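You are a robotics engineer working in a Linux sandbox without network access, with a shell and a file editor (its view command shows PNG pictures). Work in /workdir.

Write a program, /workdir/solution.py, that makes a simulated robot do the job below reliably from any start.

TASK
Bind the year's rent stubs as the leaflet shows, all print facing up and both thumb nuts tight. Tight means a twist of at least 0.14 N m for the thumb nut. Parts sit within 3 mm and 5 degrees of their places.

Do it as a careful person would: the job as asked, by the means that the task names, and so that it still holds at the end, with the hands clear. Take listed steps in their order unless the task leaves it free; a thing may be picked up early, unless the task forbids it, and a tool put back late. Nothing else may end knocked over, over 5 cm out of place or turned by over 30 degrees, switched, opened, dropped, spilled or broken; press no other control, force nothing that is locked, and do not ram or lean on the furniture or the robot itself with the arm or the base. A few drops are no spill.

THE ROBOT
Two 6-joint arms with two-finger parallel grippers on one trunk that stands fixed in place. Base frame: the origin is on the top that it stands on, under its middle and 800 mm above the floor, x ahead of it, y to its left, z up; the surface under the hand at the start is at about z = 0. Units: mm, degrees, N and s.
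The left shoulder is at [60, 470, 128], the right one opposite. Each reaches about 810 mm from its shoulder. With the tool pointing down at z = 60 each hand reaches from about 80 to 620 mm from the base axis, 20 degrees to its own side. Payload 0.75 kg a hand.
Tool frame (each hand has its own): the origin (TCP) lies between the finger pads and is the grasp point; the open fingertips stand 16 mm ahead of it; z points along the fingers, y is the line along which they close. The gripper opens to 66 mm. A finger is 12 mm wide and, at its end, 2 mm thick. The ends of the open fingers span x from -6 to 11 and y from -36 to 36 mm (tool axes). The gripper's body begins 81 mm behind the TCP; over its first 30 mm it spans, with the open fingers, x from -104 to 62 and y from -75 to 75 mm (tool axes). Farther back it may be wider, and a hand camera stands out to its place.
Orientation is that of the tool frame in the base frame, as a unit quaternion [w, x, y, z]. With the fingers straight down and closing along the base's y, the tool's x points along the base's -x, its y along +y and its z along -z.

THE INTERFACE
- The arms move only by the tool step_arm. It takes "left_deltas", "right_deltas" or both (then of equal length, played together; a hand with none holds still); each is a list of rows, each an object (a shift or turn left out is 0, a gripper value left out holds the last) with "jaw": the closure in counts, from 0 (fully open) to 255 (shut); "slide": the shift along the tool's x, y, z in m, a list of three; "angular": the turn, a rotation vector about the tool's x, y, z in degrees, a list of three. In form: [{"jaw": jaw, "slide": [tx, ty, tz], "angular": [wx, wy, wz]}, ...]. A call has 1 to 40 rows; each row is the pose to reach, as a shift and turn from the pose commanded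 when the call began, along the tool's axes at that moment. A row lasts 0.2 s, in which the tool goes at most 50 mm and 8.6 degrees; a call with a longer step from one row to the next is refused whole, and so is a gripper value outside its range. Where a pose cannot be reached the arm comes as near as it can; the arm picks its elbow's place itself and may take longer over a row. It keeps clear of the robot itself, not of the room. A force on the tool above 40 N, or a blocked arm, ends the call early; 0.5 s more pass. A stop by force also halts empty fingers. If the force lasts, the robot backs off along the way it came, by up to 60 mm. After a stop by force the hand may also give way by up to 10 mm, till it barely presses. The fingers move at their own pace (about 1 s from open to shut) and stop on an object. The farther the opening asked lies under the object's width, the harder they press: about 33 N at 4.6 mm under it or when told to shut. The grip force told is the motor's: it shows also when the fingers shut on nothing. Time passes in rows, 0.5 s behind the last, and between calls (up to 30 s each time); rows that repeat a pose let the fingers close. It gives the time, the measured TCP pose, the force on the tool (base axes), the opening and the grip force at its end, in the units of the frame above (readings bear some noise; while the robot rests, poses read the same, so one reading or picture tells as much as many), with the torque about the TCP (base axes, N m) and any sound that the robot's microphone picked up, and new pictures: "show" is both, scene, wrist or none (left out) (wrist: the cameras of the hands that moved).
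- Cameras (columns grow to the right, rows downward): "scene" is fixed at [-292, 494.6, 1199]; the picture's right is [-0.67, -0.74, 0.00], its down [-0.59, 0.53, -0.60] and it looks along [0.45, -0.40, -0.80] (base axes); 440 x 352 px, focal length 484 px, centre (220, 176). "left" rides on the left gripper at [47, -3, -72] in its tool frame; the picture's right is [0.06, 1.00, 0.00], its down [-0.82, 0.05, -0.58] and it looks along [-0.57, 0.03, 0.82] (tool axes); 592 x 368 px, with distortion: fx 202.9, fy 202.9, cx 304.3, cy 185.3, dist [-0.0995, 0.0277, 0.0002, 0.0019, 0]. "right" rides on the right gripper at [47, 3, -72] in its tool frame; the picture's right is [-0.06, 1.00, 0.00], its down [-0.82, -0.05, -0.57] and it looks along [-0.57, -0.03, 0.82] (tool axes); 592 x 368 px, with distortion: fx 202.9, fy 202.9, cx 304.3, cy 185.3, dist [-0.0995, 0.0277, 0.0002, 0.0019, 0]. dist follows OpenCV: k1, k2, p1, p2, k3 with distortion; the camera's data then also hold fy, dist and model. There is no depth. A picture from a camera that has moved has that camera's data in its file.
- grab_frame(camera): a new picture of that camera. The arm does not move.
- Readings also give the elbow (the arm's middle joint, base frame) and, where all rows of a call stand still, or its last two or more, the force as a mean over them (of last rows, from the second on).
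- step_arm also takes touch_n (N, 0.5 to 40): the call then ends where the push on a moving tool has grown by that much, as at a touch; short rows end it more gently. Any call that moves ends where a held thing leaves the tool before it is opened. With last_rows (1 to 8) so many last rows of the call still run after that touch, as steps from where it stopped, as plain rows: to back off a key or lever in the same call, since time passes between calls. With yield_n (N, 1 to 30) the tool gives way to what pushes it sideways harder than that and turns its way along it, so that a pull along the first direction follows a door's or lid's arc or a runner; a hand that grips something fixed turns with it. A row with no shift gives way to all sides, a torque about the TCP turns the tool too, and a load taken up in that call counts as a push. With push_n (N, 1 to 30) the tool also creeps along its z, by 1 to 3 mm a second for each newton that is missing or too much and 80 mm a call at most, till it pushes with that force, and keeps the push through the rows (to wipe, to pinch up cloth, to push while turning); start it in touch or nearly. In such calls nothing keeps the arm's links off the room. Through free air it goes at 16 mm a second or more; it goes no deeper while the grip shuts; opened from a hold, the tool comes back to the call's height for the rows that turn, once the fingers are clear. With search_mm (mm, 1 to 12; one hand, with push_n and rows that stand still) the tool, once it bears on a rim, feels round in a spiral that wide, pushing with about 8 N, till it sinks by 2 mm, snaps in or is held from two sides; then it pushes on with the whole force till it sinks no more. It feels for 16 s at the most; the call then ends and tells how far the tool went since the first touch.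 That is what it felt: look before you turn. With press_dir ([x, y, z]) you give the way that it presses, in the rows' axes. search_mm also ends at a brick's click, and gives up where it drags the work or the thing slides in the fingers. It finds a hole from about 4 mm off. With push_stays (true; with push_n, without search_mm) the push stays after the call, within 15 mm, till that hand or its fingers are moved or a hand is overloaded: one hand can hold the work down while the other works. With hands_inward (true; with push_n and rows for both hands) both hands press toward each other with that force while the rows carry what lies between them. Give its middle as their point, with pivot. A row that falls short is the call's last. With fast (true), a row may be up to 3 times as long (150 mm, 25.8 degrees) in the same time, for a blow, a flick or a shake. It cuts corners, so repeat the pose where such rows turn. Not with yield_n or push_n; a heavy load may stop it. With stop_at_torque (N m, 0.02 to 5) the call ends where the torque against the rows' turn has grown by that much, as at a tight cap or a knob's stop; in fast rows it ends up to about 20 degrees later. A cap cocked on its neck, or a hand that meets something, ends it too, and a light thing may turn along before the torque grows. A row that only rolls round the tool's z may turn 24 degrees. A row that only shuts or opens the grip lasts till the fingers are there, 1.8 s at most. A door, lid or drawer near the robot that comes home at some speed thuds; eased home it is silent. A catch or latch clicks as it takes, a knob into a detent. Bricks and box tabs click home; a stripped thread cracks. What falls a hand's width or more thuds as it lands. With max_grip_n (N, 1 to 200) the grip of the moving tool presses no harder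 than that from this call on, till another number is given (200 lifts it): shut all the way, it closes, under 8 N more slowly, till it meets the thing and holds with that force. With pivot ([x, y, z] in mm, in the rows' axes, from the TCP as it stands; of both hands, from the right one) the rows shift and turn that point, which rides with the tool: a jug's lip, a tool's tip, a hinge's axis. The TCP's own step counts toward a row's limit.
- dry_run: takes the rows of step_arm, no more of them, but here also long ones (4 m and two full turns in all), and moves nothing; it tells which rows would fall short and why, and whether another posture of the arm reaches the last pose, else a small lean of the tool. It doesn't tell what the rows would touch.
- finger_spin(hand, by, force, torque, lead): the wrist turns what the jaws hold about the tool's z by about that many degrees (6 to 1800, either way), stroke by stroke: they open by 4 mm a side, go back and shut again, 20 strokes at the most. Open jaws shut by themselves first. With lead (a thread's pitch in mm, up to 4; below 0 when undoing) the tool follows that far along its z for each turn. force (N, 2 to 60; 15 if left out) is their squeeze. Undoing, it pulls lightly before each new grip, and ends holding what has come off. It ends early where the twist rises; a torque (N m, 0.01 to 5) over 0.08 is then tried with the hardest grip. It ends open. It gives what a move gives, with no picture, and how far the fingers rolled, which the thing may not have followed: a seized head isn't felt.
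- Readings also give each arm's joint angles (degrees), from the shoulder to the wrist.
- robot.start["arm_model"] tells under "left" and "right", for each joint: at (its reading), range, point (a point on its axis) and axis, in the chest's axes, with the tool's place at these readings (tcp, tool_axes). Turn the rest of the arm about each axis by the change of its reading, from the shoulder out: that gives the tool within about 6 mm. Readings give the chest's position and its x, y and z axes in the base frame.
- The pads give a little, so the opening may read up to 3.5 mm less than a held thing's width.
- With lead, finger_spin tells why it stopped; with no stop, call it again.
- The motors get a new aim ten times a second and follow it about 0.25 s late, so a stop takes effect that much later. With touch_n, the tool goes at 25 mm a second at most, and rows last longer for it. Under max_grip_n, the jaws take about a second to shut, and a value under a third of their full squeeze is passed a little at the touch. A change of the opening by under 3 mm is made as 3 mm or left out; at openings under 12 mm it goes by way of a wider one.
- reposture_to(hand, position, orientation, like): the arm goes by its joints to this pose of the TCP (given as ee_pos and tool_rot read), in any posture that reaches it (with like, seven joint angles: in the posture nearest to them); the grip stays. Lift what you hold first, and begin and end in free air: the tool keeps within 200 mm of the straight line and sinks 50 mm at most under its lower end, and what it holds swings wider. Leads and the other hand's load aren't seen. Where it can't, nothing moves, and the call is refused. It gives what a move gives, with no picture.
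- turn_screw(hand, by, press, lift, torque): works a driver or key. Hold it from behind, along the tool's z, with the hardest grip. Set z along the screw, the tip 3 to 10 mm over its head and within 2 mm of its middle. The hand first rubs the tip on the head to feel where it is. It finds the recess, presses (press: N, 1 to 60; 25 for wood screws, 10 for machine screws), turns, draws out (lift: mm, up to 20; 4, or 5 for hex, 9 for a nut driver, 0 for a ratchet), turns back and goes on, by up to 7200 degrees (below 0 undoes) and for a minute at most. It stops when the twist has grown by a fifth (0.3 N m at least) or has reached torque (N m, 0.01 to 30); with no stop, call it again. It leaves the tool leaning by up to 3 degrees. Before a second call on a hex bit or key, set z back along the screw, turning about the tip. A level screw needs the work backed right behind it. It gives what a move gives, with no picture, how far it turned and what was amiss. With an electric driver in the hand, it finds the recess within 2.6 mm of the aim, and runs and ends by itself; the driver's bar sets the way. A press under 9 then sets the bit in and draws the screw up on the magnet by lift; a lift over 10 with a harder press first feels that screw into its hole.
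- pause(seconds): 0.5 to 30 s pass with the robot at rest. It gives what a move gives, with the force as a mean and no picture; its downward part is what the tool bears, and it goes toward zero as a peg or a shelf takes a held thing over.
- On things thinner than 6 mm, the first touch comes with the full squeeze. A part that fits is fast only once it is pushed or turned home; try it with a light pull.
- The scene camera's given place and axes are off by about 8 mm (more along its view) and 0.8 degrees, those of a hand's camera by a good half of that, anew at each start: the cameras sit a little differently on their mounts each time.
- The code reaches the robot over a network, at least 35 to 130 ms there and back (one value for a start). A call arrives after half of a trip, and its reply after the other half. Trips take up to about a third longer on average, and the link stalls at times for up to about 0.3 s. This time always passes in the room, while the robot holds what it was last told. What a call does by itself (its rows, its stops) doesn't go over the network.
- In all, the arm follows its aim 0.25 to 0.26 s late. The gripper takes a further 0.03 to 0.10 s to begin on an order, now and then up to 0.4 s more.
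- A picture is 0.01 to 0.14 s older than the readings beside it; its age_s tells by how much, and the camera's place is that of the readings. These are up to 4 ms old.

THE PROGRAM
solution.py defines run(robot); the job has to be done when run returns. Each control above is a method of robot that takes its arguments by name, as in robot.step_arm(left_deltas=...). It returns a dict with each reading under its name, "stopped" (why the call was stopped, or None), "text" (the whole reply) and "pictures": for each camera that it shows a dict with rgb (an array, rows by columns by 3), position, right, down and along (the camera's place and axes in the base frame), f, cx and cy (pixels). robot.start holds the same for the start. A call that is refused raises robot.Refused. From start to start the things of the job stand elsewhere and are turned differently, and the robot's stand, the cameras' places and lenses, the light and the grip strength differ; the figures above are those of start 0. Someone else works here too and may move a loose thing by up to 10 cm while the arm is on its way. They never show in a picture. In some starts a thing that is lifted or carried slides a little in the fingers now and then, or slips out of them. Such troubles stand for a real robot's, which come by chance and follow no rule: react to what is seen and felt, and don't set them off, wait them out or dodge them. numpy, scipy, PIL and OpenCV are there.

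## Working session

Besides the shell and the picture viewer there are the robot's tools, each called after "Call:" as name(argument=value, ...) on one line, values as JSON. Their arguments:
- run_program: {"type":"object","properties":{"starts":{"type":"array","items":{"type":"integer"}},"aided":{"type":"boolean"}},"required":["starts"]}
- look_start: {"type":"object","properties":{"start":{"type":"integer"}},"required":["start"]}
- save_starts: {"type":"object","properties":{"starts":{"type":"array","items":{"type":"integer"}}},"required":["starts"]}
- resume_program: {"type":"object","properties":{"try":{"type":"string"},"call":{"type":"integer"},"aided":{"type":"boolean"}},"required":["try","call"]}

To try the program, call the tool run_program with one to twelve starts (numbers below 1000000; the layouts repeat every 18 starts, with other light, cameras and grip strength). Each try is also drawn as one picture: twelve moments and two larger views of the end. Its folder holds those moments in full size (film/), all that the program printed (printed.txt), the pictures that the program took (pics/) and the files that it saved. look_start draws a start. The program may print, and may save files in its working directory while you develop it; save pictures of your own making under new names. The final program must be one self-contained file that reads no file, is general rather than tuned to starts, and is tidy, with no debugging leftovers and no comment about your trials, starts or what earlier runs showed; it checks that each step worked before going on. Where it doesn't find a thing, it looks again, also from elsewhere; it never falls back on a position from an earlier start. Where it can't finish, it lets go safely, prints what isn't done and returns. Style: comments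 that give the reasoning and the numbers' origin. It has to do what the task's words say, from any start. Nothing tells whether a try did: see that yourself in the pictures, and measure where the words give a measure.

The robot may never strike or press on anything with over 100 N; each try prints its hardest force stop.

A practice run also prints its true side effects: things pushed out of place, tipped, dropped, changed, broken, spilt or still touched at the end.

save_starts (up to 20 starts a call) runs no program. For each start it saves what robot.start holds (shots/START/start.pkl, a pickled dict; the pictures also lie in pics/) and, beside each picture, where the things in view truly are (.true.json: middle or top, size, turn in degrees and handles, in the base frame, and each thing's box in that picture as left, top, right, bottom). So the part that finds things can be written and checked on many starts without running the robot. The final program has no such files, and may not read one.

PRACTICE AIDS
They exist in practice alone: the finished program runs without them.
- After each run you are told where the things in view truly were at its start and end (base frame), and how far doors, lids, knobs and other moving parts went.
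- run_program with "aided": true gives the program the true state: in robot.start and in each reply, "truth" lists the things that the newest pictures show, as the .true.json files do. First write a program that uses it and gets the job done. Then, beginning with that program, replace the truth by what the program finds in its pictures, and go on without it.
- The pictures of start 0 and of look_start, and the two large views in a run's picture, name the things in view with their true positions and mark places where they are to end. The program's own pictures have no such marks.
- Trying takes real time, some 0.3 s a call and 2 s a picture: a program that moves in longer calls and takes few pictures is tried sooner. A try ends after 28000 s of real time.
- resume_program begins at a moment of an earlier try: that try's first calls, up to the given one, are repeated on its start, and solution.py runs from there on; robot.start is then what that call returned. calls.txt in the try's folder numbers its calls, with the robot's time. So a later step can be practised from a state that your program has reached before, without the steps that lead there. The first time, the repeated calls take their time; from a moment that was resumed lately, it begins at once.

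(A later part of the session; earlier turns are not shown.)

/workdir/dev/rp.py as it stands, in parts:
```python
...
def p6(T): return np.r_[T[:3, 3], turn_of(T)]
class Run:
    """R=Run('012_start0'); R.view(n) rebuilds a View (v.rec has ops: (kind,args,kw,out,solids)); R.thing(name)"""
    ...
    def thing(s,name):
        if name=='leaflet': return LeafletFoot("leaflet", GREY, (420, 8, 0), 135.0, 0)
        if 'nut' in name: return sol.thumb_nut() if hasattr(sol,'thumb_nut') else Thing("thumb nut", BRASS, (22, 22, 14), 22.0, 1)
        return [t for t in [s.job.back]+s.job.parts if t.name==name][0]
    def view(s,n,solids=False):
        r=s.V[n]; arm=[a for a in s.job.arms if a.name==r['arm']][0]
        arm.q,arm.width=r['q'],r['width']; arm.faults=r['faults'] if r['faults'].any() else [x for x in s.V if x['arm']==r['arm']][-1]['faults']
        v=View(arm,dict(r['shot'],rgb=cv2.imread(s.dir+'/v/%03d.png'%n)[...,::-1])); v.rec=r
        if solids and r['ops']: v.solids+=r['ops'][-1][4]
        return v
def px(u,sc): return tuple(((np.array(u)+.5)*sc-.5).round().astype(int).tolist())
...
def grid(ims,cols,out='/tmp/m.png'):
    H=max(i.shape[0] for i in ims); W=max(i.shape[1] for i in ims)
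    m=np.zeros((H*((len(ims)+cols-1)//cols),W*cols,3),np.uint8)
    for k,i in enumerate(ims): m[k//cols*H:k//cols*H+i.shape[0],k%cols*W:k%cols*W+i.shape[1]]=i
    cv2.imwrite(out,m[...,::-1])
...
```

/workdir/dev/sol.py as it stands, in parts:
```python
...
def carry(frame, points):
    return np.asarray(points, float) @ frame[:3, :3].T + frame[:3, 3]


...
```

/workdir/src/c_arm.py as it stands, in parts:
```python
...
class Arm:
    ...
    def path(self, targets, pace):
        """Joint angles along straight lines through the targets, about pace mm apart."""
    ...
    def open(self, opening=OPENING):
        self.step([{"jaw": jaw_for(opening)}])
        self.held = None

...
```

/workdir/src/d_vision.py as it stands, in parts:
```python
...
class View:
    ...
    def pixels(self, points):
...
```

View /workdir/start0/pics/000_scene.png

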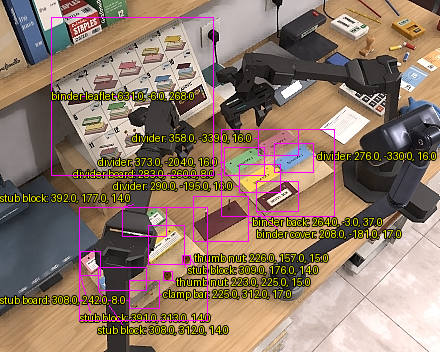

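```bash
cd /workdir && grep -v "stops so far" runs/012_start0/trace.txt | cut -c1-220 | tail -n 130; ls runs/012_start0 runs/012_start0/v
```

```text
   0    0.0 == survey []
   1    2.4    move l [260. 260. 260.] err [-0.79  0.89  2.2  -0.46 -0.35 -0.32] F [3.6, -5.5, 4.0] w 65.9 
   2    4.5    move r [ 260. -260.  260.] err [-1.71  0.89  0.7   0.03 -0.22  0.1 ] F [4.8, 6.0, 4.1] w 65.9 
   3    6.1    move l [210. 190. 250.] err [ 1.09  2.   -1.91  0.2  -0.11  0.14] F [-2.6, 5.9, -3.3] w 65.9 
   5   10.0    move l [335. 200. 250.] err [-0.6   0.2  -1.3  -0.08  0.21  0.23] F [-6.1, 5.6, -5.5] w 65.9 
   7   13.4    move l [330. 110. 290.] err [-1.   -1.29 -2.2   0.09  0.61 -0.22] F [1.3, -1.2, 3.6] w 65.9 
   9   16.2    move l [340. 283. 170.] err [-1.41  0.49 -1.31 -0.19  0.1  -0.07] F [-0.5, -0.5, 1.7] w 65.9 
  11   19.0    move l [340. 183. 170.] err [-0.91  1.21  1.    0.27 -0.05 -0.11] F [5.8, -5.3, 1.1] w 65.9 
  13   22.8    move l [320. 183. 170.] err [-0.5   0.49 -0.5   0.13  0.06  0.09] F [-4.5, 6.8, -3.3] w 65.9 
  15   26.7    move l [290. 233.  90.] err [ 0.71 -0.51  1.8  -0.44 -0.1  -0.12] F [3.6, -3.8, -0.6] w 65.9 
  17   30.7    move l [320. 283. 150.] err [-0.11  0.69  0.9   0.04 -0.19  0.01] F [-0.9, 0.4, -3.8] w 65.9 
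  19   33.0    move l [300. 213. 130.] err [-0.3  -1.31 -1.2  -0.12 -0.1  -0.1 ] F [-4.0, 8.2, -1.8] w 65.9 
  21   35.8    move l [220.  20. 170.] err [ 1.19 -1.5  -2.3   0.06 -0.28  0.03] F [-2.2, 6.8, -2.8] w 65.9 
  23   39.2    move l [220. 300. 180.] err [-1.01  0.5   2.2  -0.29 -0.2  -0.15] F [3.2, -4.8, 2.1] w 65.9 
  24   40.9    move r [ 210. -190.  250.] err [-0.3  -0.2  -2.    0.    0.09 -0.31] F [-1.8, -5.8, -3.7] w 65.9 
  26   44.4    move r [ 335. -200.  250.] err [ 0.89 -1.1  -1.5  -0.23  0.18 -0.04] F [-6.8, -4.4, -4.6] w 65.9 
  28   47.5    move r [ 330. -110.  290.] err [-0.2  -0.9  -2.5  -0.37  0.82 -0.04] F [-0.2, -2.3, 1.4] w 65.9 
  30   50.3    move r [ 317. -302.  170.] err [-0.52  1.28  0.28  0.33  0.14  0.13] F [0.2, 0.7, 2.0] w 65.9 
  32   53.0    move r [ 317. -202.  170.] err [-0.8  -0.71  0.4  -0.26 -0.37  0.15] F [6.0, 4.1, 1.6] w 65.9 
  34   56.8    move r [ 297. -202.  170.] err [ 0.3  -0.9  -0.2  -0.12  0.06  0.1 ] F [-4.2, -5.6, -3.2] w 65.9 
  36   60.6    move r [ 267. -252.   90.] err [ 0.59 -0.32  1.1   0.42 -0.23 -0.08] F [4.2, 5.1, 0.0] w 65.9 
  38   64.6    move r [ 297. -302.  150.] err [-0.21 -1.4   0.    0.08 -0.24 -0.19] F [-0.4, 0.9, -5.3] w 65.9 
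  40   67.2    move r [ 277. -232.  130.] err [-0.3   0.49 -0.6   0.17 -0.17  0.06] F [-2.7, -7.5, -1.5] w 65.9 
  42   70.0    move r [220. -20. 170.] err [ 1.29  1.7  -1.79 -0.28  0.1  -0.31] F [-1.9, -8.9, -3.4] w 65.9 
  44   73.3    move r [ 220. -300.  180.] err [ 0.5  -0.9   0.1  -0.01 -0.19  0.31] F [2.4, 4.5, 2.2] w 65.9 
  44   73.3 v2 search leaflet [546.   -2.  -89.5] match 0.92
  44   73.3 v12 search leaflet [542.    2.  -89.5] match 0.95
  44   73.3 == bring_back []
  45   90.2    move r [250. -71. 170.] err [ 0.82 -0.67 -0.59 -0.19 -0.15  0.21] F [-3.4, -8.6, -3.0] w 65.9 
  46   90.2 v20 search binder back [263.4   -1.22  81.39] match 0.92
  46   90.2 v20 fit binder back z 5.1 d [-0.33 -1.75  0.66  0.05 -0.03  0.01] share 0.96
  46   90.2 v20 posts d [-0.  0.  0.  0. -0. -0.] 0.0
  46   90.2 v20 posts d [ 0. -0.  0.  0.  0. -0.] 1.0
  47   94.9    move r [274. -44.  38.] err [ 0.04 -0.65 -0.21 -0.12  0.12 -0.61] F [0.4, 1.3, 2.7] w 40.0 
  48   95.7    move r [274. -44.  38.] err [ 0.78 -0.   -0.74  0.06 -0.22  0.04] F [2.5, 2.6, 0.8] w 40.0 
  49   97.3    shut 4.3
  50   99.5    move r [218. -42.  38.] err [-1.09 -1.43 -0.58 -0.27  0.1  -0.1 ] F [0.9, -0.4, 10.0] w 4.3 
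  52  104.4    move r [250. -72. 170.] err [ 0.63  1.1  -4.06 -0.51  0.23 -0.05] F [1.3, 1.8, -2.7] w 65.9 
  53  104.4 v21 search binder back [225.08  -5.81  69.4 ] match 0.36
  53  104.4 == find ['right', 'binder back']
  54  106.4    move r [245.  -2. 220.] err [-1.14  1.03 -1.73 -0.41  0.06  0.36] F [-3.9, -14.1, -5.8] w 65.9 
  55  106.4 v22 search binder back [205.08  -1.81  84.  ] match 0.91
  56  108.8    move r [190. -72. 170.] err [-0.49  0.71 -1.95 -0.32  0.01 -0.03] F [3.1, 9.3, 1.6] w 65.9 
  57  108.8 v23 search binder back [203.08  -1.81  84.  ] match 0.93
  57  108.8 v23 fit binder back z 5.3 d [-0.09 -1.88  0.89  0.05 -0.06  1.97] share 0.97
  57  108.8 v23 posts d [ 0. -0.  0. -0. -0.  0.] 0.0
  57  108.8 v23 posts d [-0.  0.  0.  0.  0.  0.] 1.0
  58  113.0    move r [ 220. -300.  180.] err [-1.81  0.4   3.29  0.66 -0.72  0.03] F [3.3, 5.1, 2.1] w 65.9 
  58  113.0 == add ['pink stub block']
  58  113.0 == take ['left', 'pink stub block']
  59  116.1    move l [394. 324.  72.] err [-0.01  1.53 -0.57  0.02 -0.08 -0.17] F [0.9, -1.0, 3.6] w 65.9 
  60  116.1 v24 search pink stub block [392.1  316.16 -89.59] match 0.81
  60  116.1 v24 fit pink stub block z 20.2 d [ 0.28  0.94  1.5  -0.08  0.01  0.07] share 0.96
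  61  118.1    move l [393. 316.  29.] err [ 1.89  1.37 19.7  -0.21 -1.04  0.77] F [-2.6, 0.7, 5.1] w 65.3 STOPPED
  62  119.0    move l [393. 316.  29.] err [ 4.71  0.49 19.21 -0.59 -1.83  0.58] F [-11.3, 6.0, 29.9] w 64.3 
  63  119.8    move l [393. 316.  29.] err [ 4.82  0.48 19.11 -0.68 -1.86  0.57] F [-12.6, 4.9, 35.1] w 64.2 
  64  123.2    shut 0.0
  66  127.1    move l [393. 324.  74.] err [-1.   -0.32 -5.2  -0.2   0.05 -0.16] F [0.6, -1.8, 3.5] w 65.9 
  67  127.1 v25 search pink stub block [375.04 313.89 -89.52] match 0.79
  67  127.1 v25 fit pink stub block z 19.7 d [-0.02 -0.8  -0.54  0.06 -0.14  1.4 ] share 1.00
  68  129.4    move l [374. 322.  73.] err [-0.85  0.8  -3.04  0.11  0.26 -0.18] F [1.2, 0.0, 2.8] w 65.9 
  69  129.4 v26 search pink stub block [374.24 313.9  -88.12] match 0.82
  69  129.4 v26 fit pink stub block z 19.6 d [-0.28 -0.35 -0.07 -0.07  0.01  0.03] share 1.00
  70  130.8    move l [374. 314.  28.] err [ 0.55  0.37 -1.62 -0.05 -0.07 -0.33] F [1.7, -0.1, 3.5] w 65.9 
  71  131.6    move l [374. 314.  28.] err [-0.25 -0.53 -1.84  0.08 -0.01  0.11] F [-1.2, 0.3, -2.6] w 65.9 
  72  132.5    move l [374. 314.  28.] err [-0.76 -0.34 -1.73 -0.21  0.31  0.12] F [-0.8, -0.5, -3.9] w 65.9 
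  73  134.1    shut 51.2
  74  135.8    move l [374. 314.  58.] err [-0.74  0.77 -2.37  0.02  0.26 -0.17] F [0.7, 0.5, -5.2] w 51.2 
  75  135.8 v27 fit pink stub block z 48.5 d [-0.24  0.46 -0.06 -0.23  0.06 -0.05] share 1.00
  75  135.8 == thread ['left', 'pink stub block']
  76  140.0    move l [304.  -9. 128.] err [-2.42  0.93 -4.72  0.72  0.13  0.12] F [-6.3, 12.6, -3.7] w 51.2 
  77  140.0 v28 fit pink stub block z 116.2 d [-0.01 -0.02 -0.02 -0.05 -0.01 -0.03] share 0.93
  77  140.0 v28 search binder back [208.93  -6.1  -90.03] match 0.30
  77  140.0 v28 fit binder back z 4.4 d [-0.28 -4.11  0.   -0.   -0.   -3.84] share 0.88
runs/012_start0:
calls.txt
film
film.png
log.pkl
pics
printed.txt
solution.py
trace.txt
v

runs/012_start0/v:
000.png
001.png
002.png
003.png
004.png
005.png
006.png
007.png
008.png
009.png
010.png
011.png
012.png
013.png
014.png
015.png
016.png
017.png
018.png
019.png
020.png
021.png
022.png
023.png
024.png
025.png
026.png
027.png
028.png
```

```bash
cd /workdir && grep -v "stops so far" runs/012_start14/trace.txt | cut -c1-200 | tail -n 75; ls runs/012_start14/v | wc -l; tail -n 20 runs/012_start0/printed.txt
```

```text
  53  107.4 == find ['left', 'binder back']
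  54  110.0    move l [210. 200. 220.] err [ 1.34 -0.78  1.05 -0.28 -0.12 -0.04] F [2.8, -4.9, 2.1] w 66.0 
  55  110.0 v22 search binder back [206.   0. 102.] match 0.68
  56  112.6    move l [191.  70. 170.] err [ 0.15  0.91 -0.62  0.08  0.03 -0.04] F [-2.0, 8.6, -2.2] w 66.0 
  57  112.6 v23 search binder back [210. -18. 102.] match 0.81
  57  112.6 v23 fit binder back z 5.4 d [-1.61  1.47  1.03  0.01  0.03 -1.18] share 0.98
  57  112.6 v23 posts d [ 0.  0.  0. -0. -0.  0.] 0.0
  57  112.6 v23 posts d [ 0.  0.  0. -0. -0.  0.] 1.0
  58  116.8    move l [220. 300. 180.] err [-0.21  1.23  1.54 -0.44 -0.34  0.29] F [2.7, -4.3, 2.9] w 66.0 
  58  116.8 == add ['pink stub block']
  58  116.8 == take ['left', 'pink stub block']
  59  119.6    move l [356. 339.  72.] err [-0.12  1.4   0.84 -0.18  0.13 -0.28] F [1.7, -0.2, 2.8] w 66.0 
  60  119.6 v24 search pink stub block [355.4  330.9  -81.12] match 0.82
  60  119.6 v24 fit pink stub block z 19.5 d [-0.28  0.76  0.78 -0.1  -0.02  0.09] share 1.00
  61  121.5    move l [356. 331.  28.] err [ 4.82 -1.55 20.57 -0.78 -1.74  0.83] F [-2.1, 0.0, 1.4] w 66.0 STOPPED
  62  122.6    move l [356. 331.  28.] err [ 5.71 -1.55 20.39 -0.84 -2.01  0.82] F [-2.4, 0.4, 2.9] w 65.9 STOPPED
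  63  125.8    shut 0.0
  65  129.7    move l [355. 339.  73.] err [ 0.08  0.75 -0.16  0.07  0.05  0.06] F [1.3, 0.0, 2.5] w 66.0 
  66  129.7 v25 search pink stub block [356.11 331.3  -81.03] match 0.83
  66  129.7 v25 fit pink stub block z 19.6 d [-0.06 -0.21  0.12 -0.09  0.02  0.02] share 1.00
  67  131.6    move l [356. 331.  28.] err [ 6.92 -0.45 20.37 -0.83 -2.14  0.49] F [1.1, -1.6, 2.1] w 66.0 STOPPED
  68  132.8    move l [356. 331.  28.] err [ 7.01 -0.48 20.28 -0.71 -2.32  0.38] F [-2.5, 0.2, 4.3] w 65.7 STOPPED
  69  136.1    shut 0.0
  71  139.9    move l [355. 339.  73.] err [ 0.79  1.25  0.23  0.05 -0.09 -0.31] F [1.7, 0.0, 3.1] w 65.6 
  72  139.9 v26 search pink stub block [355.9  331.33 -81.  ] match 0.83
  72  139.9 v26 fit pink stub block z 19.4 d [-0.06  0.16 -0.25 -0.09  0.01 -0.03] share 1.00
  73  141.8    move l [356. 331.  28.] err [ 6.58 -0.75 20.43 -0.84 -2.14  1.18] F [-2.7, -0.5, 2.7] w 65.5 STOPPED
  74  142.6    move l [356. 331.  28.] err [ 7.07 -0.36 20.34 -0.7  -2.29  0.71] F [-11.1, 5.3, 36.3] w 64.2 
  75  143.9    move l [356. 331.  28.] err [ 7.86 -1.06 20.46 -0.87 -2.48  0.68] F [2.3, -0.6, 1.5] w 65.6 
  76  146.9    shut 0.0
  78  151.0    move l [355. 339.  73.] err [ 6.69 -0.96 20.12 -1.1  -2.56  0.68] F [1.3, -1.8, 3.1] w 65.5 
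  79  151.0 v27 search pink stub block [356.05 331.42 -81.04] match 0.82
  79  151.0 v27 fit pink stub block z 19.3 d [ 0.36  0.15 -0.05 -0.04 -0.07  0.07] share 0.99
  80  152.9    move l [356. 331.  28.] err [ 6.56 -2.06 20.2  -0.87 -2.36  1.16] F [0.6, -0.6, 9.0] w 65.2 
  81  153.7    move l [356. 331.  28.] err [ 6.97 -2.16 20.22 -0.93 -2.49  1.03] F [-2.1, -0.4, 12.3] w 65.0 
  82  154.5    move l [356. 331.  28.] err [ 6.98 -1.72 20.05 -1.21 -2.63  0.12] F [-3.5, -0.5, 16.5] w 64.8 
  83  157.7    shut 0.0
  85  161.8    move l [355. 339.  73.] err [ 3.23  0.21 11.48 -0.54 -1.95 -0.09] F [1.3, -0.4, 2.9] w 66.0 
  86  161.8 v28 search pink stub block [356.25 331.09 -80.96] match 0.83
  86  161.8 v28 fit pink stub block z 19.6 d [-0.09 -0.02  0.26 -0.06 -0.01  0.01] share 0.99
  87  163.4    move l [356. 331.  28.] err [ 6.02 -0.4  20.28 -1.12 -2.43  1.04] F [-4.6, 1.7, 20.6] w 65.1 
  88  164.2    move l [356. 331.  28.] err [ 6.31 -0.39 20.07 -1.11 -2.56  0.74] F [-5.8, 3.9, 25.3] w 65.1 
  89  165.0    move l [356. 331.  28.] err [ 6.4  -0.2  19.9  -1.17 -2.71  0.63] F [-5.0, 2.9, 31.1] w 64.8 
  90  168.4    shut 0.0
  92  172.5    move l [355. 339.  73.] err [ 1.91  0.17  3.3  -0.27 -1.11 -0.38] F [0.4, -1.1, 3.3] w 65.6 
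  93  172.5 v29 search pink stub block [342.22 327.18 -80.95] match 0.83
  93  172.5 v29 fit pink stub block z 19.5 d [-0.46 -0.93 -0.01 -0.01 -0.07 -1.01] share 1.00
  94  174.9    move l [340. 335.  73.] err [-1.18 -0.99  2.49 -0.57 -0.62 -0.06] F [1.3, -0.7, 3.4] w 65.6 
  95  174.9 v30 search pink stub block [341.23 327.49 -81.96] match 0.87
  95  174.9 v30 fit pink stub block z 19.6 d [-0.32  0.19  0.1  -0.08 -0.04 -0.03] share 1.00
  96  176.5    move l [341. 328.  28.] err [-0.32  0.8   2.92 -0.13 -0.75  0.11] F [1.5, 0.2, 2.8] w 65.6 
  97  177.3    move l [341. 328.  28.] err [ 2.39 -0.71  5.03  0.08 -0.2  -0.04] F [-5.8, 1.9, 0.1] w 65.6 
  98  178.2    move l [341. 328.  28.] err [-0.83  0.92  0.46 -0.04 -0.22 -0.07] F [3.1, -0.7, 2.1] w 65.6 
  99  180.2    shut 51.1
 100  181.6    move l [341. 328.  58.] err [ 3.45 -3.14 13.42 -0.99 -1.79  0.09] F [0.2, 1.4, -5.2] w 51.1 
 101  181.6 v31 fit pink stub block z 63.0 d [ 0.09  0.68  0.01 -0.48 -0.09 -0.12] share 1.00
 101  181.6 == thread ['left', 'pink stub block']
 102  185.3    move l [306.  -0. 130.] err [  4.23  -1.88 -11.69   2.07  -0.52  -0.17] F [-6.4, 12.7, -3.0] w 51.1 
 103  185.3 v32 fit pink stub block z 109.4 d [-0.03 -0.01  0.02 -0.13  0.01  0.01] share 0.95
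 103  185.3 v32 search binder back [204.9    4.12 -79.18] match 0.45
 103  185.3 v32 fit binder back z 4.4 d [ 0.03 -1.96 -0.03  0.   -0.   -0.05] share 0.55
 104  187.3    move l [180.   1. 109.] err [  3.69   0.5  -15.72   2.01  -1.24  -0.41] F [0.2, -1.9, 2.0] w 51.1 
 105  187.3 v33 fit pink stub block z 84.0 d [-0.03 -0.02 -0.02  0.14 -0.11 -0.04] share 0.98
 105  187.3 v33 posts d [0. 0. 0. 0. 0. 0.] 0.0
 106  188.3    move l [202.   5. 105.] err [ 6.66 -1.06 -2.7   0.58 -1.51 -0.11] F [0.3, 0.3, -4.3] w 51.1 
 107  189.1    move l [202.   5.  98.] err [ 4.74 -0.75  0.02  0.29 -1.27 -0.26] F [2.7, -8.7, 1.2] w 51.1 
 108  190.0    move l [202.   5.  98.] err [ 4.24 -0.06 -1.39  0.46 -1.22 -0.28] F [2.3, -10.0, 0.2] w 51.1 
 109  190.8    move l [202.   5.  98.] err [ 3.25  0.73 -3.29  0.49 -1.02 -0.27] F [2.6, -12.2, -0.2] w 51.1 
 110  191.6    move l [202.   5.  98.] err [ 2.05 -0.37  0.91  0.44 -0.6  -0.26] F [-0.9, 0.5, -4.5] w 51.1 
 112  193.7    move l [202.   5.  90.] err [ 2.85 -0.42 -5.13  0.5  -0.5   0.59] F [-0.5, -0.7, 9.6] w 51.3 
 113  193.7 v35 fit pink stub block z 76.9 d [-0.81 -0.18  1.35  2.15 33.35 -0.89] share 0.75
 114  196.5    move l [300.  27. 126.] err [ 2.42  3.63  5.98 -0.12 -0.94  1.11] F [4.1, -6.9, 0.2] w 51.1 
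 115  196.5 v36 fit pink stub block z 126.3 d [ 2.8  -0.    0.19  0.16  0.97  0.04] share 0.65
 115  196.5 v36 search binder back [210.98 -18.28 -79.23] match 0.15
 115  196.5 v36 fit binder back z 4.4 d [ 0.68 -2.62  0.   -0.   -0.    0.09] share 0.88
37
binder lost
cpu 20
```

```bash
cd /workdir && python - <<'E'
import sys; sys.path.insert(0,'dev')
from rp import *
R=Run('012_start14')
grid([R.view(n).rgb for n in (24,31,32,33,34,35)],2)
E
```

```text
(no output)
```

View /tmp/m.png

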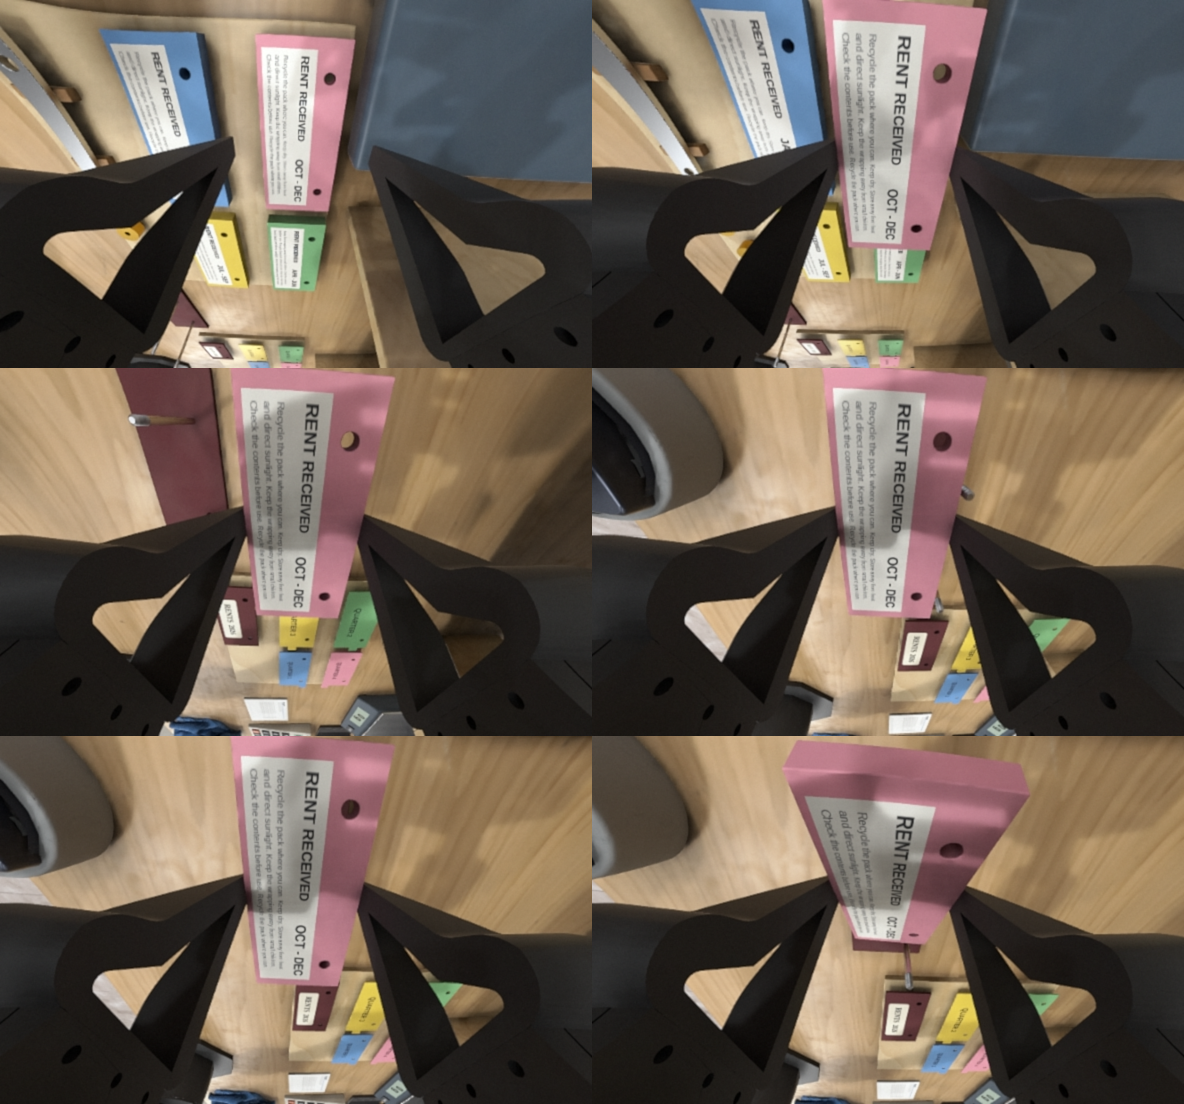

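```bash
cd /workdir && python - <<'E'
import json,numpy as np
for s in range(18):
    T={}
    for c in ('scene','left','right'):
        import glob
        for f in glob.glob(f'shots/{s}/pics/*{c}.true.json'):
            for t in json.load(open(f))['things']: T[(t['name'],tuple(t['centre']))]=t
    L=[t for t in T.values() if 'leaflet' in t['name']][0]
    a=np.radians(L['yaw']+90); R=np.array([[np.cos(a),np.sin(a)],[-np.sin(a),np.cos(a)]])
    def rel(t):
        p=R@(np.array(t['centre'][:2])-L['centre'][:2]); return '(%4.0f %4.0f %3.0f)'%(p[0]+129,p[1],(t['yaw']-L['yaw']+180)%360-180)
    print('%2d'%s,L['centre'][:2],L['yaw'],'B',' '.join(rel(t) for t in T.values() if t['name']=='stub block'),'D',' '.join(rel(t) for t in T.values() if t['name']=='divider')[:50],'N',' '.join(rel(t)[:10] for t in T.values() if 'nut' in t['name'] or 'bar' in t['name']))
E
```

```text
 0 [631.0, -6.0] -89.0 B (-105  323   0) (-190  188   0) (-107  187   0) (-188  324   0) D (-150 -328  -7) (-215 -183  -7) (-132 -193  -7) (- N (-271  325 (-275  238 (-273  170
 1 [622.0, 68.0] -90.0 B (-103  284   3) (-180  144   3) ( -97  148   3) (-193  320 -21) D ( -60 -360   5) (-154 -231   5) ( -71 -224   5) (- N (-269  277 (-264  177 (-262  122
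 2 [571.0, 37.0] -88.0 B ( -61  301  -3) (-150  169  -3) ( -67  165  -3) (-144  305  -3) D (-132 -349 -10) (-190 -200 -10) (-109 -215 -10) (- N (-226  309 (-205  210 (-228  146
 3 [603.0, 101.0] -85.0 B (-103  283   1) (-183  145   1) (-100  148   1) (-187  282   1) D (-101 -340   6) (-198 -213   6) (-115 -205   6) (- N (-269  279 (-267  179 (-246  111
 4 [618.0, 66.0] -87.0 B (-104  288   0) (-188  152   0) (-105  151   0) (-211  339 171) D (-106 -330   6) (-202 -203   6) (-120 -194   6) (- N (-270  289 (-272  189 (-272  134
 5 [626.0, 46.0] -92.0 B (-127  277   4) (-201  136   4) (-118  141   4) (-215  316  24) D ( -69 -340  10) (-174 -221  10) ( -93 -206  10) (- N (-293  265 (-286  166 (-278  124
 6 [623.0, 36.0] -91.0 B (-102  309  -1) (-189  174  -1) (-106  173  -1) (-185  311  -1) D (-142 -333  -3) (-218 -193  -3) (-135 -198  -3) (- N (-269  313Traceback (most recent call last):
  File "<stdin>", line 8, in <module>
IndexError: list index out of range
```

```bash
cd /workdir && cat > dev/lay.py <<'E'
import json,numpy as np,glob
def truth(s):
    T={}
    for f in sorted(glob.glob(f'/workdir/shots/{s}/pics/*.true.json'),key=lambda f:'scene' not in f):
        for t in json.load(open(f))['things']: T[(t['name'],tuple(t['centre']))]=t
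    return list(T.values())
if __name__=='__main__':
  for s in range(7,18):
    T=truth(s)
    L=[t for t in T if 'leaflet' in t['name']]
    if not L: print(s,'no leaflet'); continue
    L=L[0]
    a=np.radians(L['yaw']+90); R=np.array([[np.cos(a),np.sin(a)],[-np.sin(a),np.cos(a)]])
    def rel(t):
        p=R@(np.array(t['centre'][:2])-L['centre'][:2]); return '(%4.0f %4.0f %3.0f)'%(p[0]+129,p[1],(t['yaw']-L['yaw']+180)%360-180)
    print('%2d'%s,'B',' '.join(rel(t) for t in T if t['name']=='stub block'),'D',' '.join(rel(t) for t in T if t['name']=='divider')[:50],'N',' '.join(rel(t)[:10] for t in T if 'nut' in t['name'] or 'bar' in t['name']))
E
python dev/lay.py
```

```text
7 no leaflet
 8 B ( -70  299  -2) (-156  166  -2) ( -74  164  -2) (-153  302  -2) D ( -95 -341   6) (-190 -213   6) (-108 -205   6) (- N (-236  304 (-239  204 (-240  150
 9 B ( -81  285   1) (-164  148   1) ( -81  149   1) (-165  284   1) D ( -69 -365  -3) (-145 -225  -3) ( -62 -229  -3) (- N (-248  283 (-247  183 (-226  116
10 B (-111  284   2) (-191  145   2) (-107  148   2) (-195  281   2) D ( -89 -365   1) (-173 -231   1) ( -91 -230   1) (- N (-277  278 (-247  187 (-273  123
11 B ( -94  321  -1) (-181  186  -1) ( -98  185  -1) (-178  322  -1) D ( -80 -314   9) (-182 -192   9) (-101 -179   9) (- N (-261  325 (-263  225 (-249  162
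12 B ( -97  312  -2) (-186  179  -2) (-102  176  -2) (-180  316  -2) D (-124 -318   2) (-212 -186   2) (-130 -182   2) (- N (-263  319 (-267  219 (-251  164
13 B (-139  263   7) (-205  118   7) (-122  128   7) (-222  252   7) D ( -76 -385   3) (-165 -254   3) ( -83 -249   3) (- N (-304  242 (-274  160 (-285   88
14 B ( -47  318  -1) (-133  184  -1) ( -50  183  -1) (-130  320  -1) D ( -56 -326   0) (-139 -189   0) ( -56 -190   0) (- N (-213  321 (-215  221 (-209  181
15 B (-111  295   5) (-183  153   5) (-100  160   5) (-194  288   5) D ( -79 -347   1) (-164 -212   1) ( -80 -212   1) (- N (-277  281 (-269  181 (-264  127
16 B ( -75  330  -4) (-167  199  -4) ( -85  194  -4) (-158  335  -4) D (-116 -295  -2) (-195 -155  -2) (-111 -159  -2) (- N (-241  341 (-248  241 (-252  186
17 B ( -75  324  -1) (-160  188  -1) ( -76  188  -1) (-157  324  -1) D ( -71 -304   5) (-166 -176   5) ( -83 -169   5) (- N (-240  326 (-217  226 (-221  164
```

```bash
cd /workdir && python - <<'E'
import sys; sys.path.insert(0,'dev')
from rp import *
R=Run('012_start14')
v=R.view(33); part=R.thing('pink stub block'); F=v.rec['ops'][0][3][0]
print(p6(inv(v.tool)@F))
im=cv2.resize(v.rgb,None,fx=2,fy=2,interpolation=cv2.INTER_CUBIC)
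for (dx,dy,h),c in zip([(0,28,14),(20,28,14),(25,32,14),(30,40,30),(30,46,40)],[(255,0,0),(0,255,0),(0,255,255),(255,255,0),(255,0,255)]):
    for x in (-40,40):
        P=carry(F,[(x+dx,15+dy,-10.7-h),(x+dx,15+dy,-10.7-h-14)]); u=v.pixels(P)
        cv2.line(im,px(u[0],2),px(u[1],2),c,1); cv2.circle(im,px(u[0],2),int(2*2.5*203/norm(P[0]-v.camera[:3,3])),c,1)
a=cv2.resize(v.rgb[100:150,345:405],None,fx=7,fy=7,interpolation=cv2.INTER_CUBIC)
b=cv2.resize(v.rgb[210:260,315:375],None,fx=7,fy=7,interpolation=cv2.INTER_CUBIC)
grid([im[:700,400:1000],np.vstack([a,b])],2)
E
```

```text
[ -1.05   0.65   8.95  -0.18 179.95   1.17]
```

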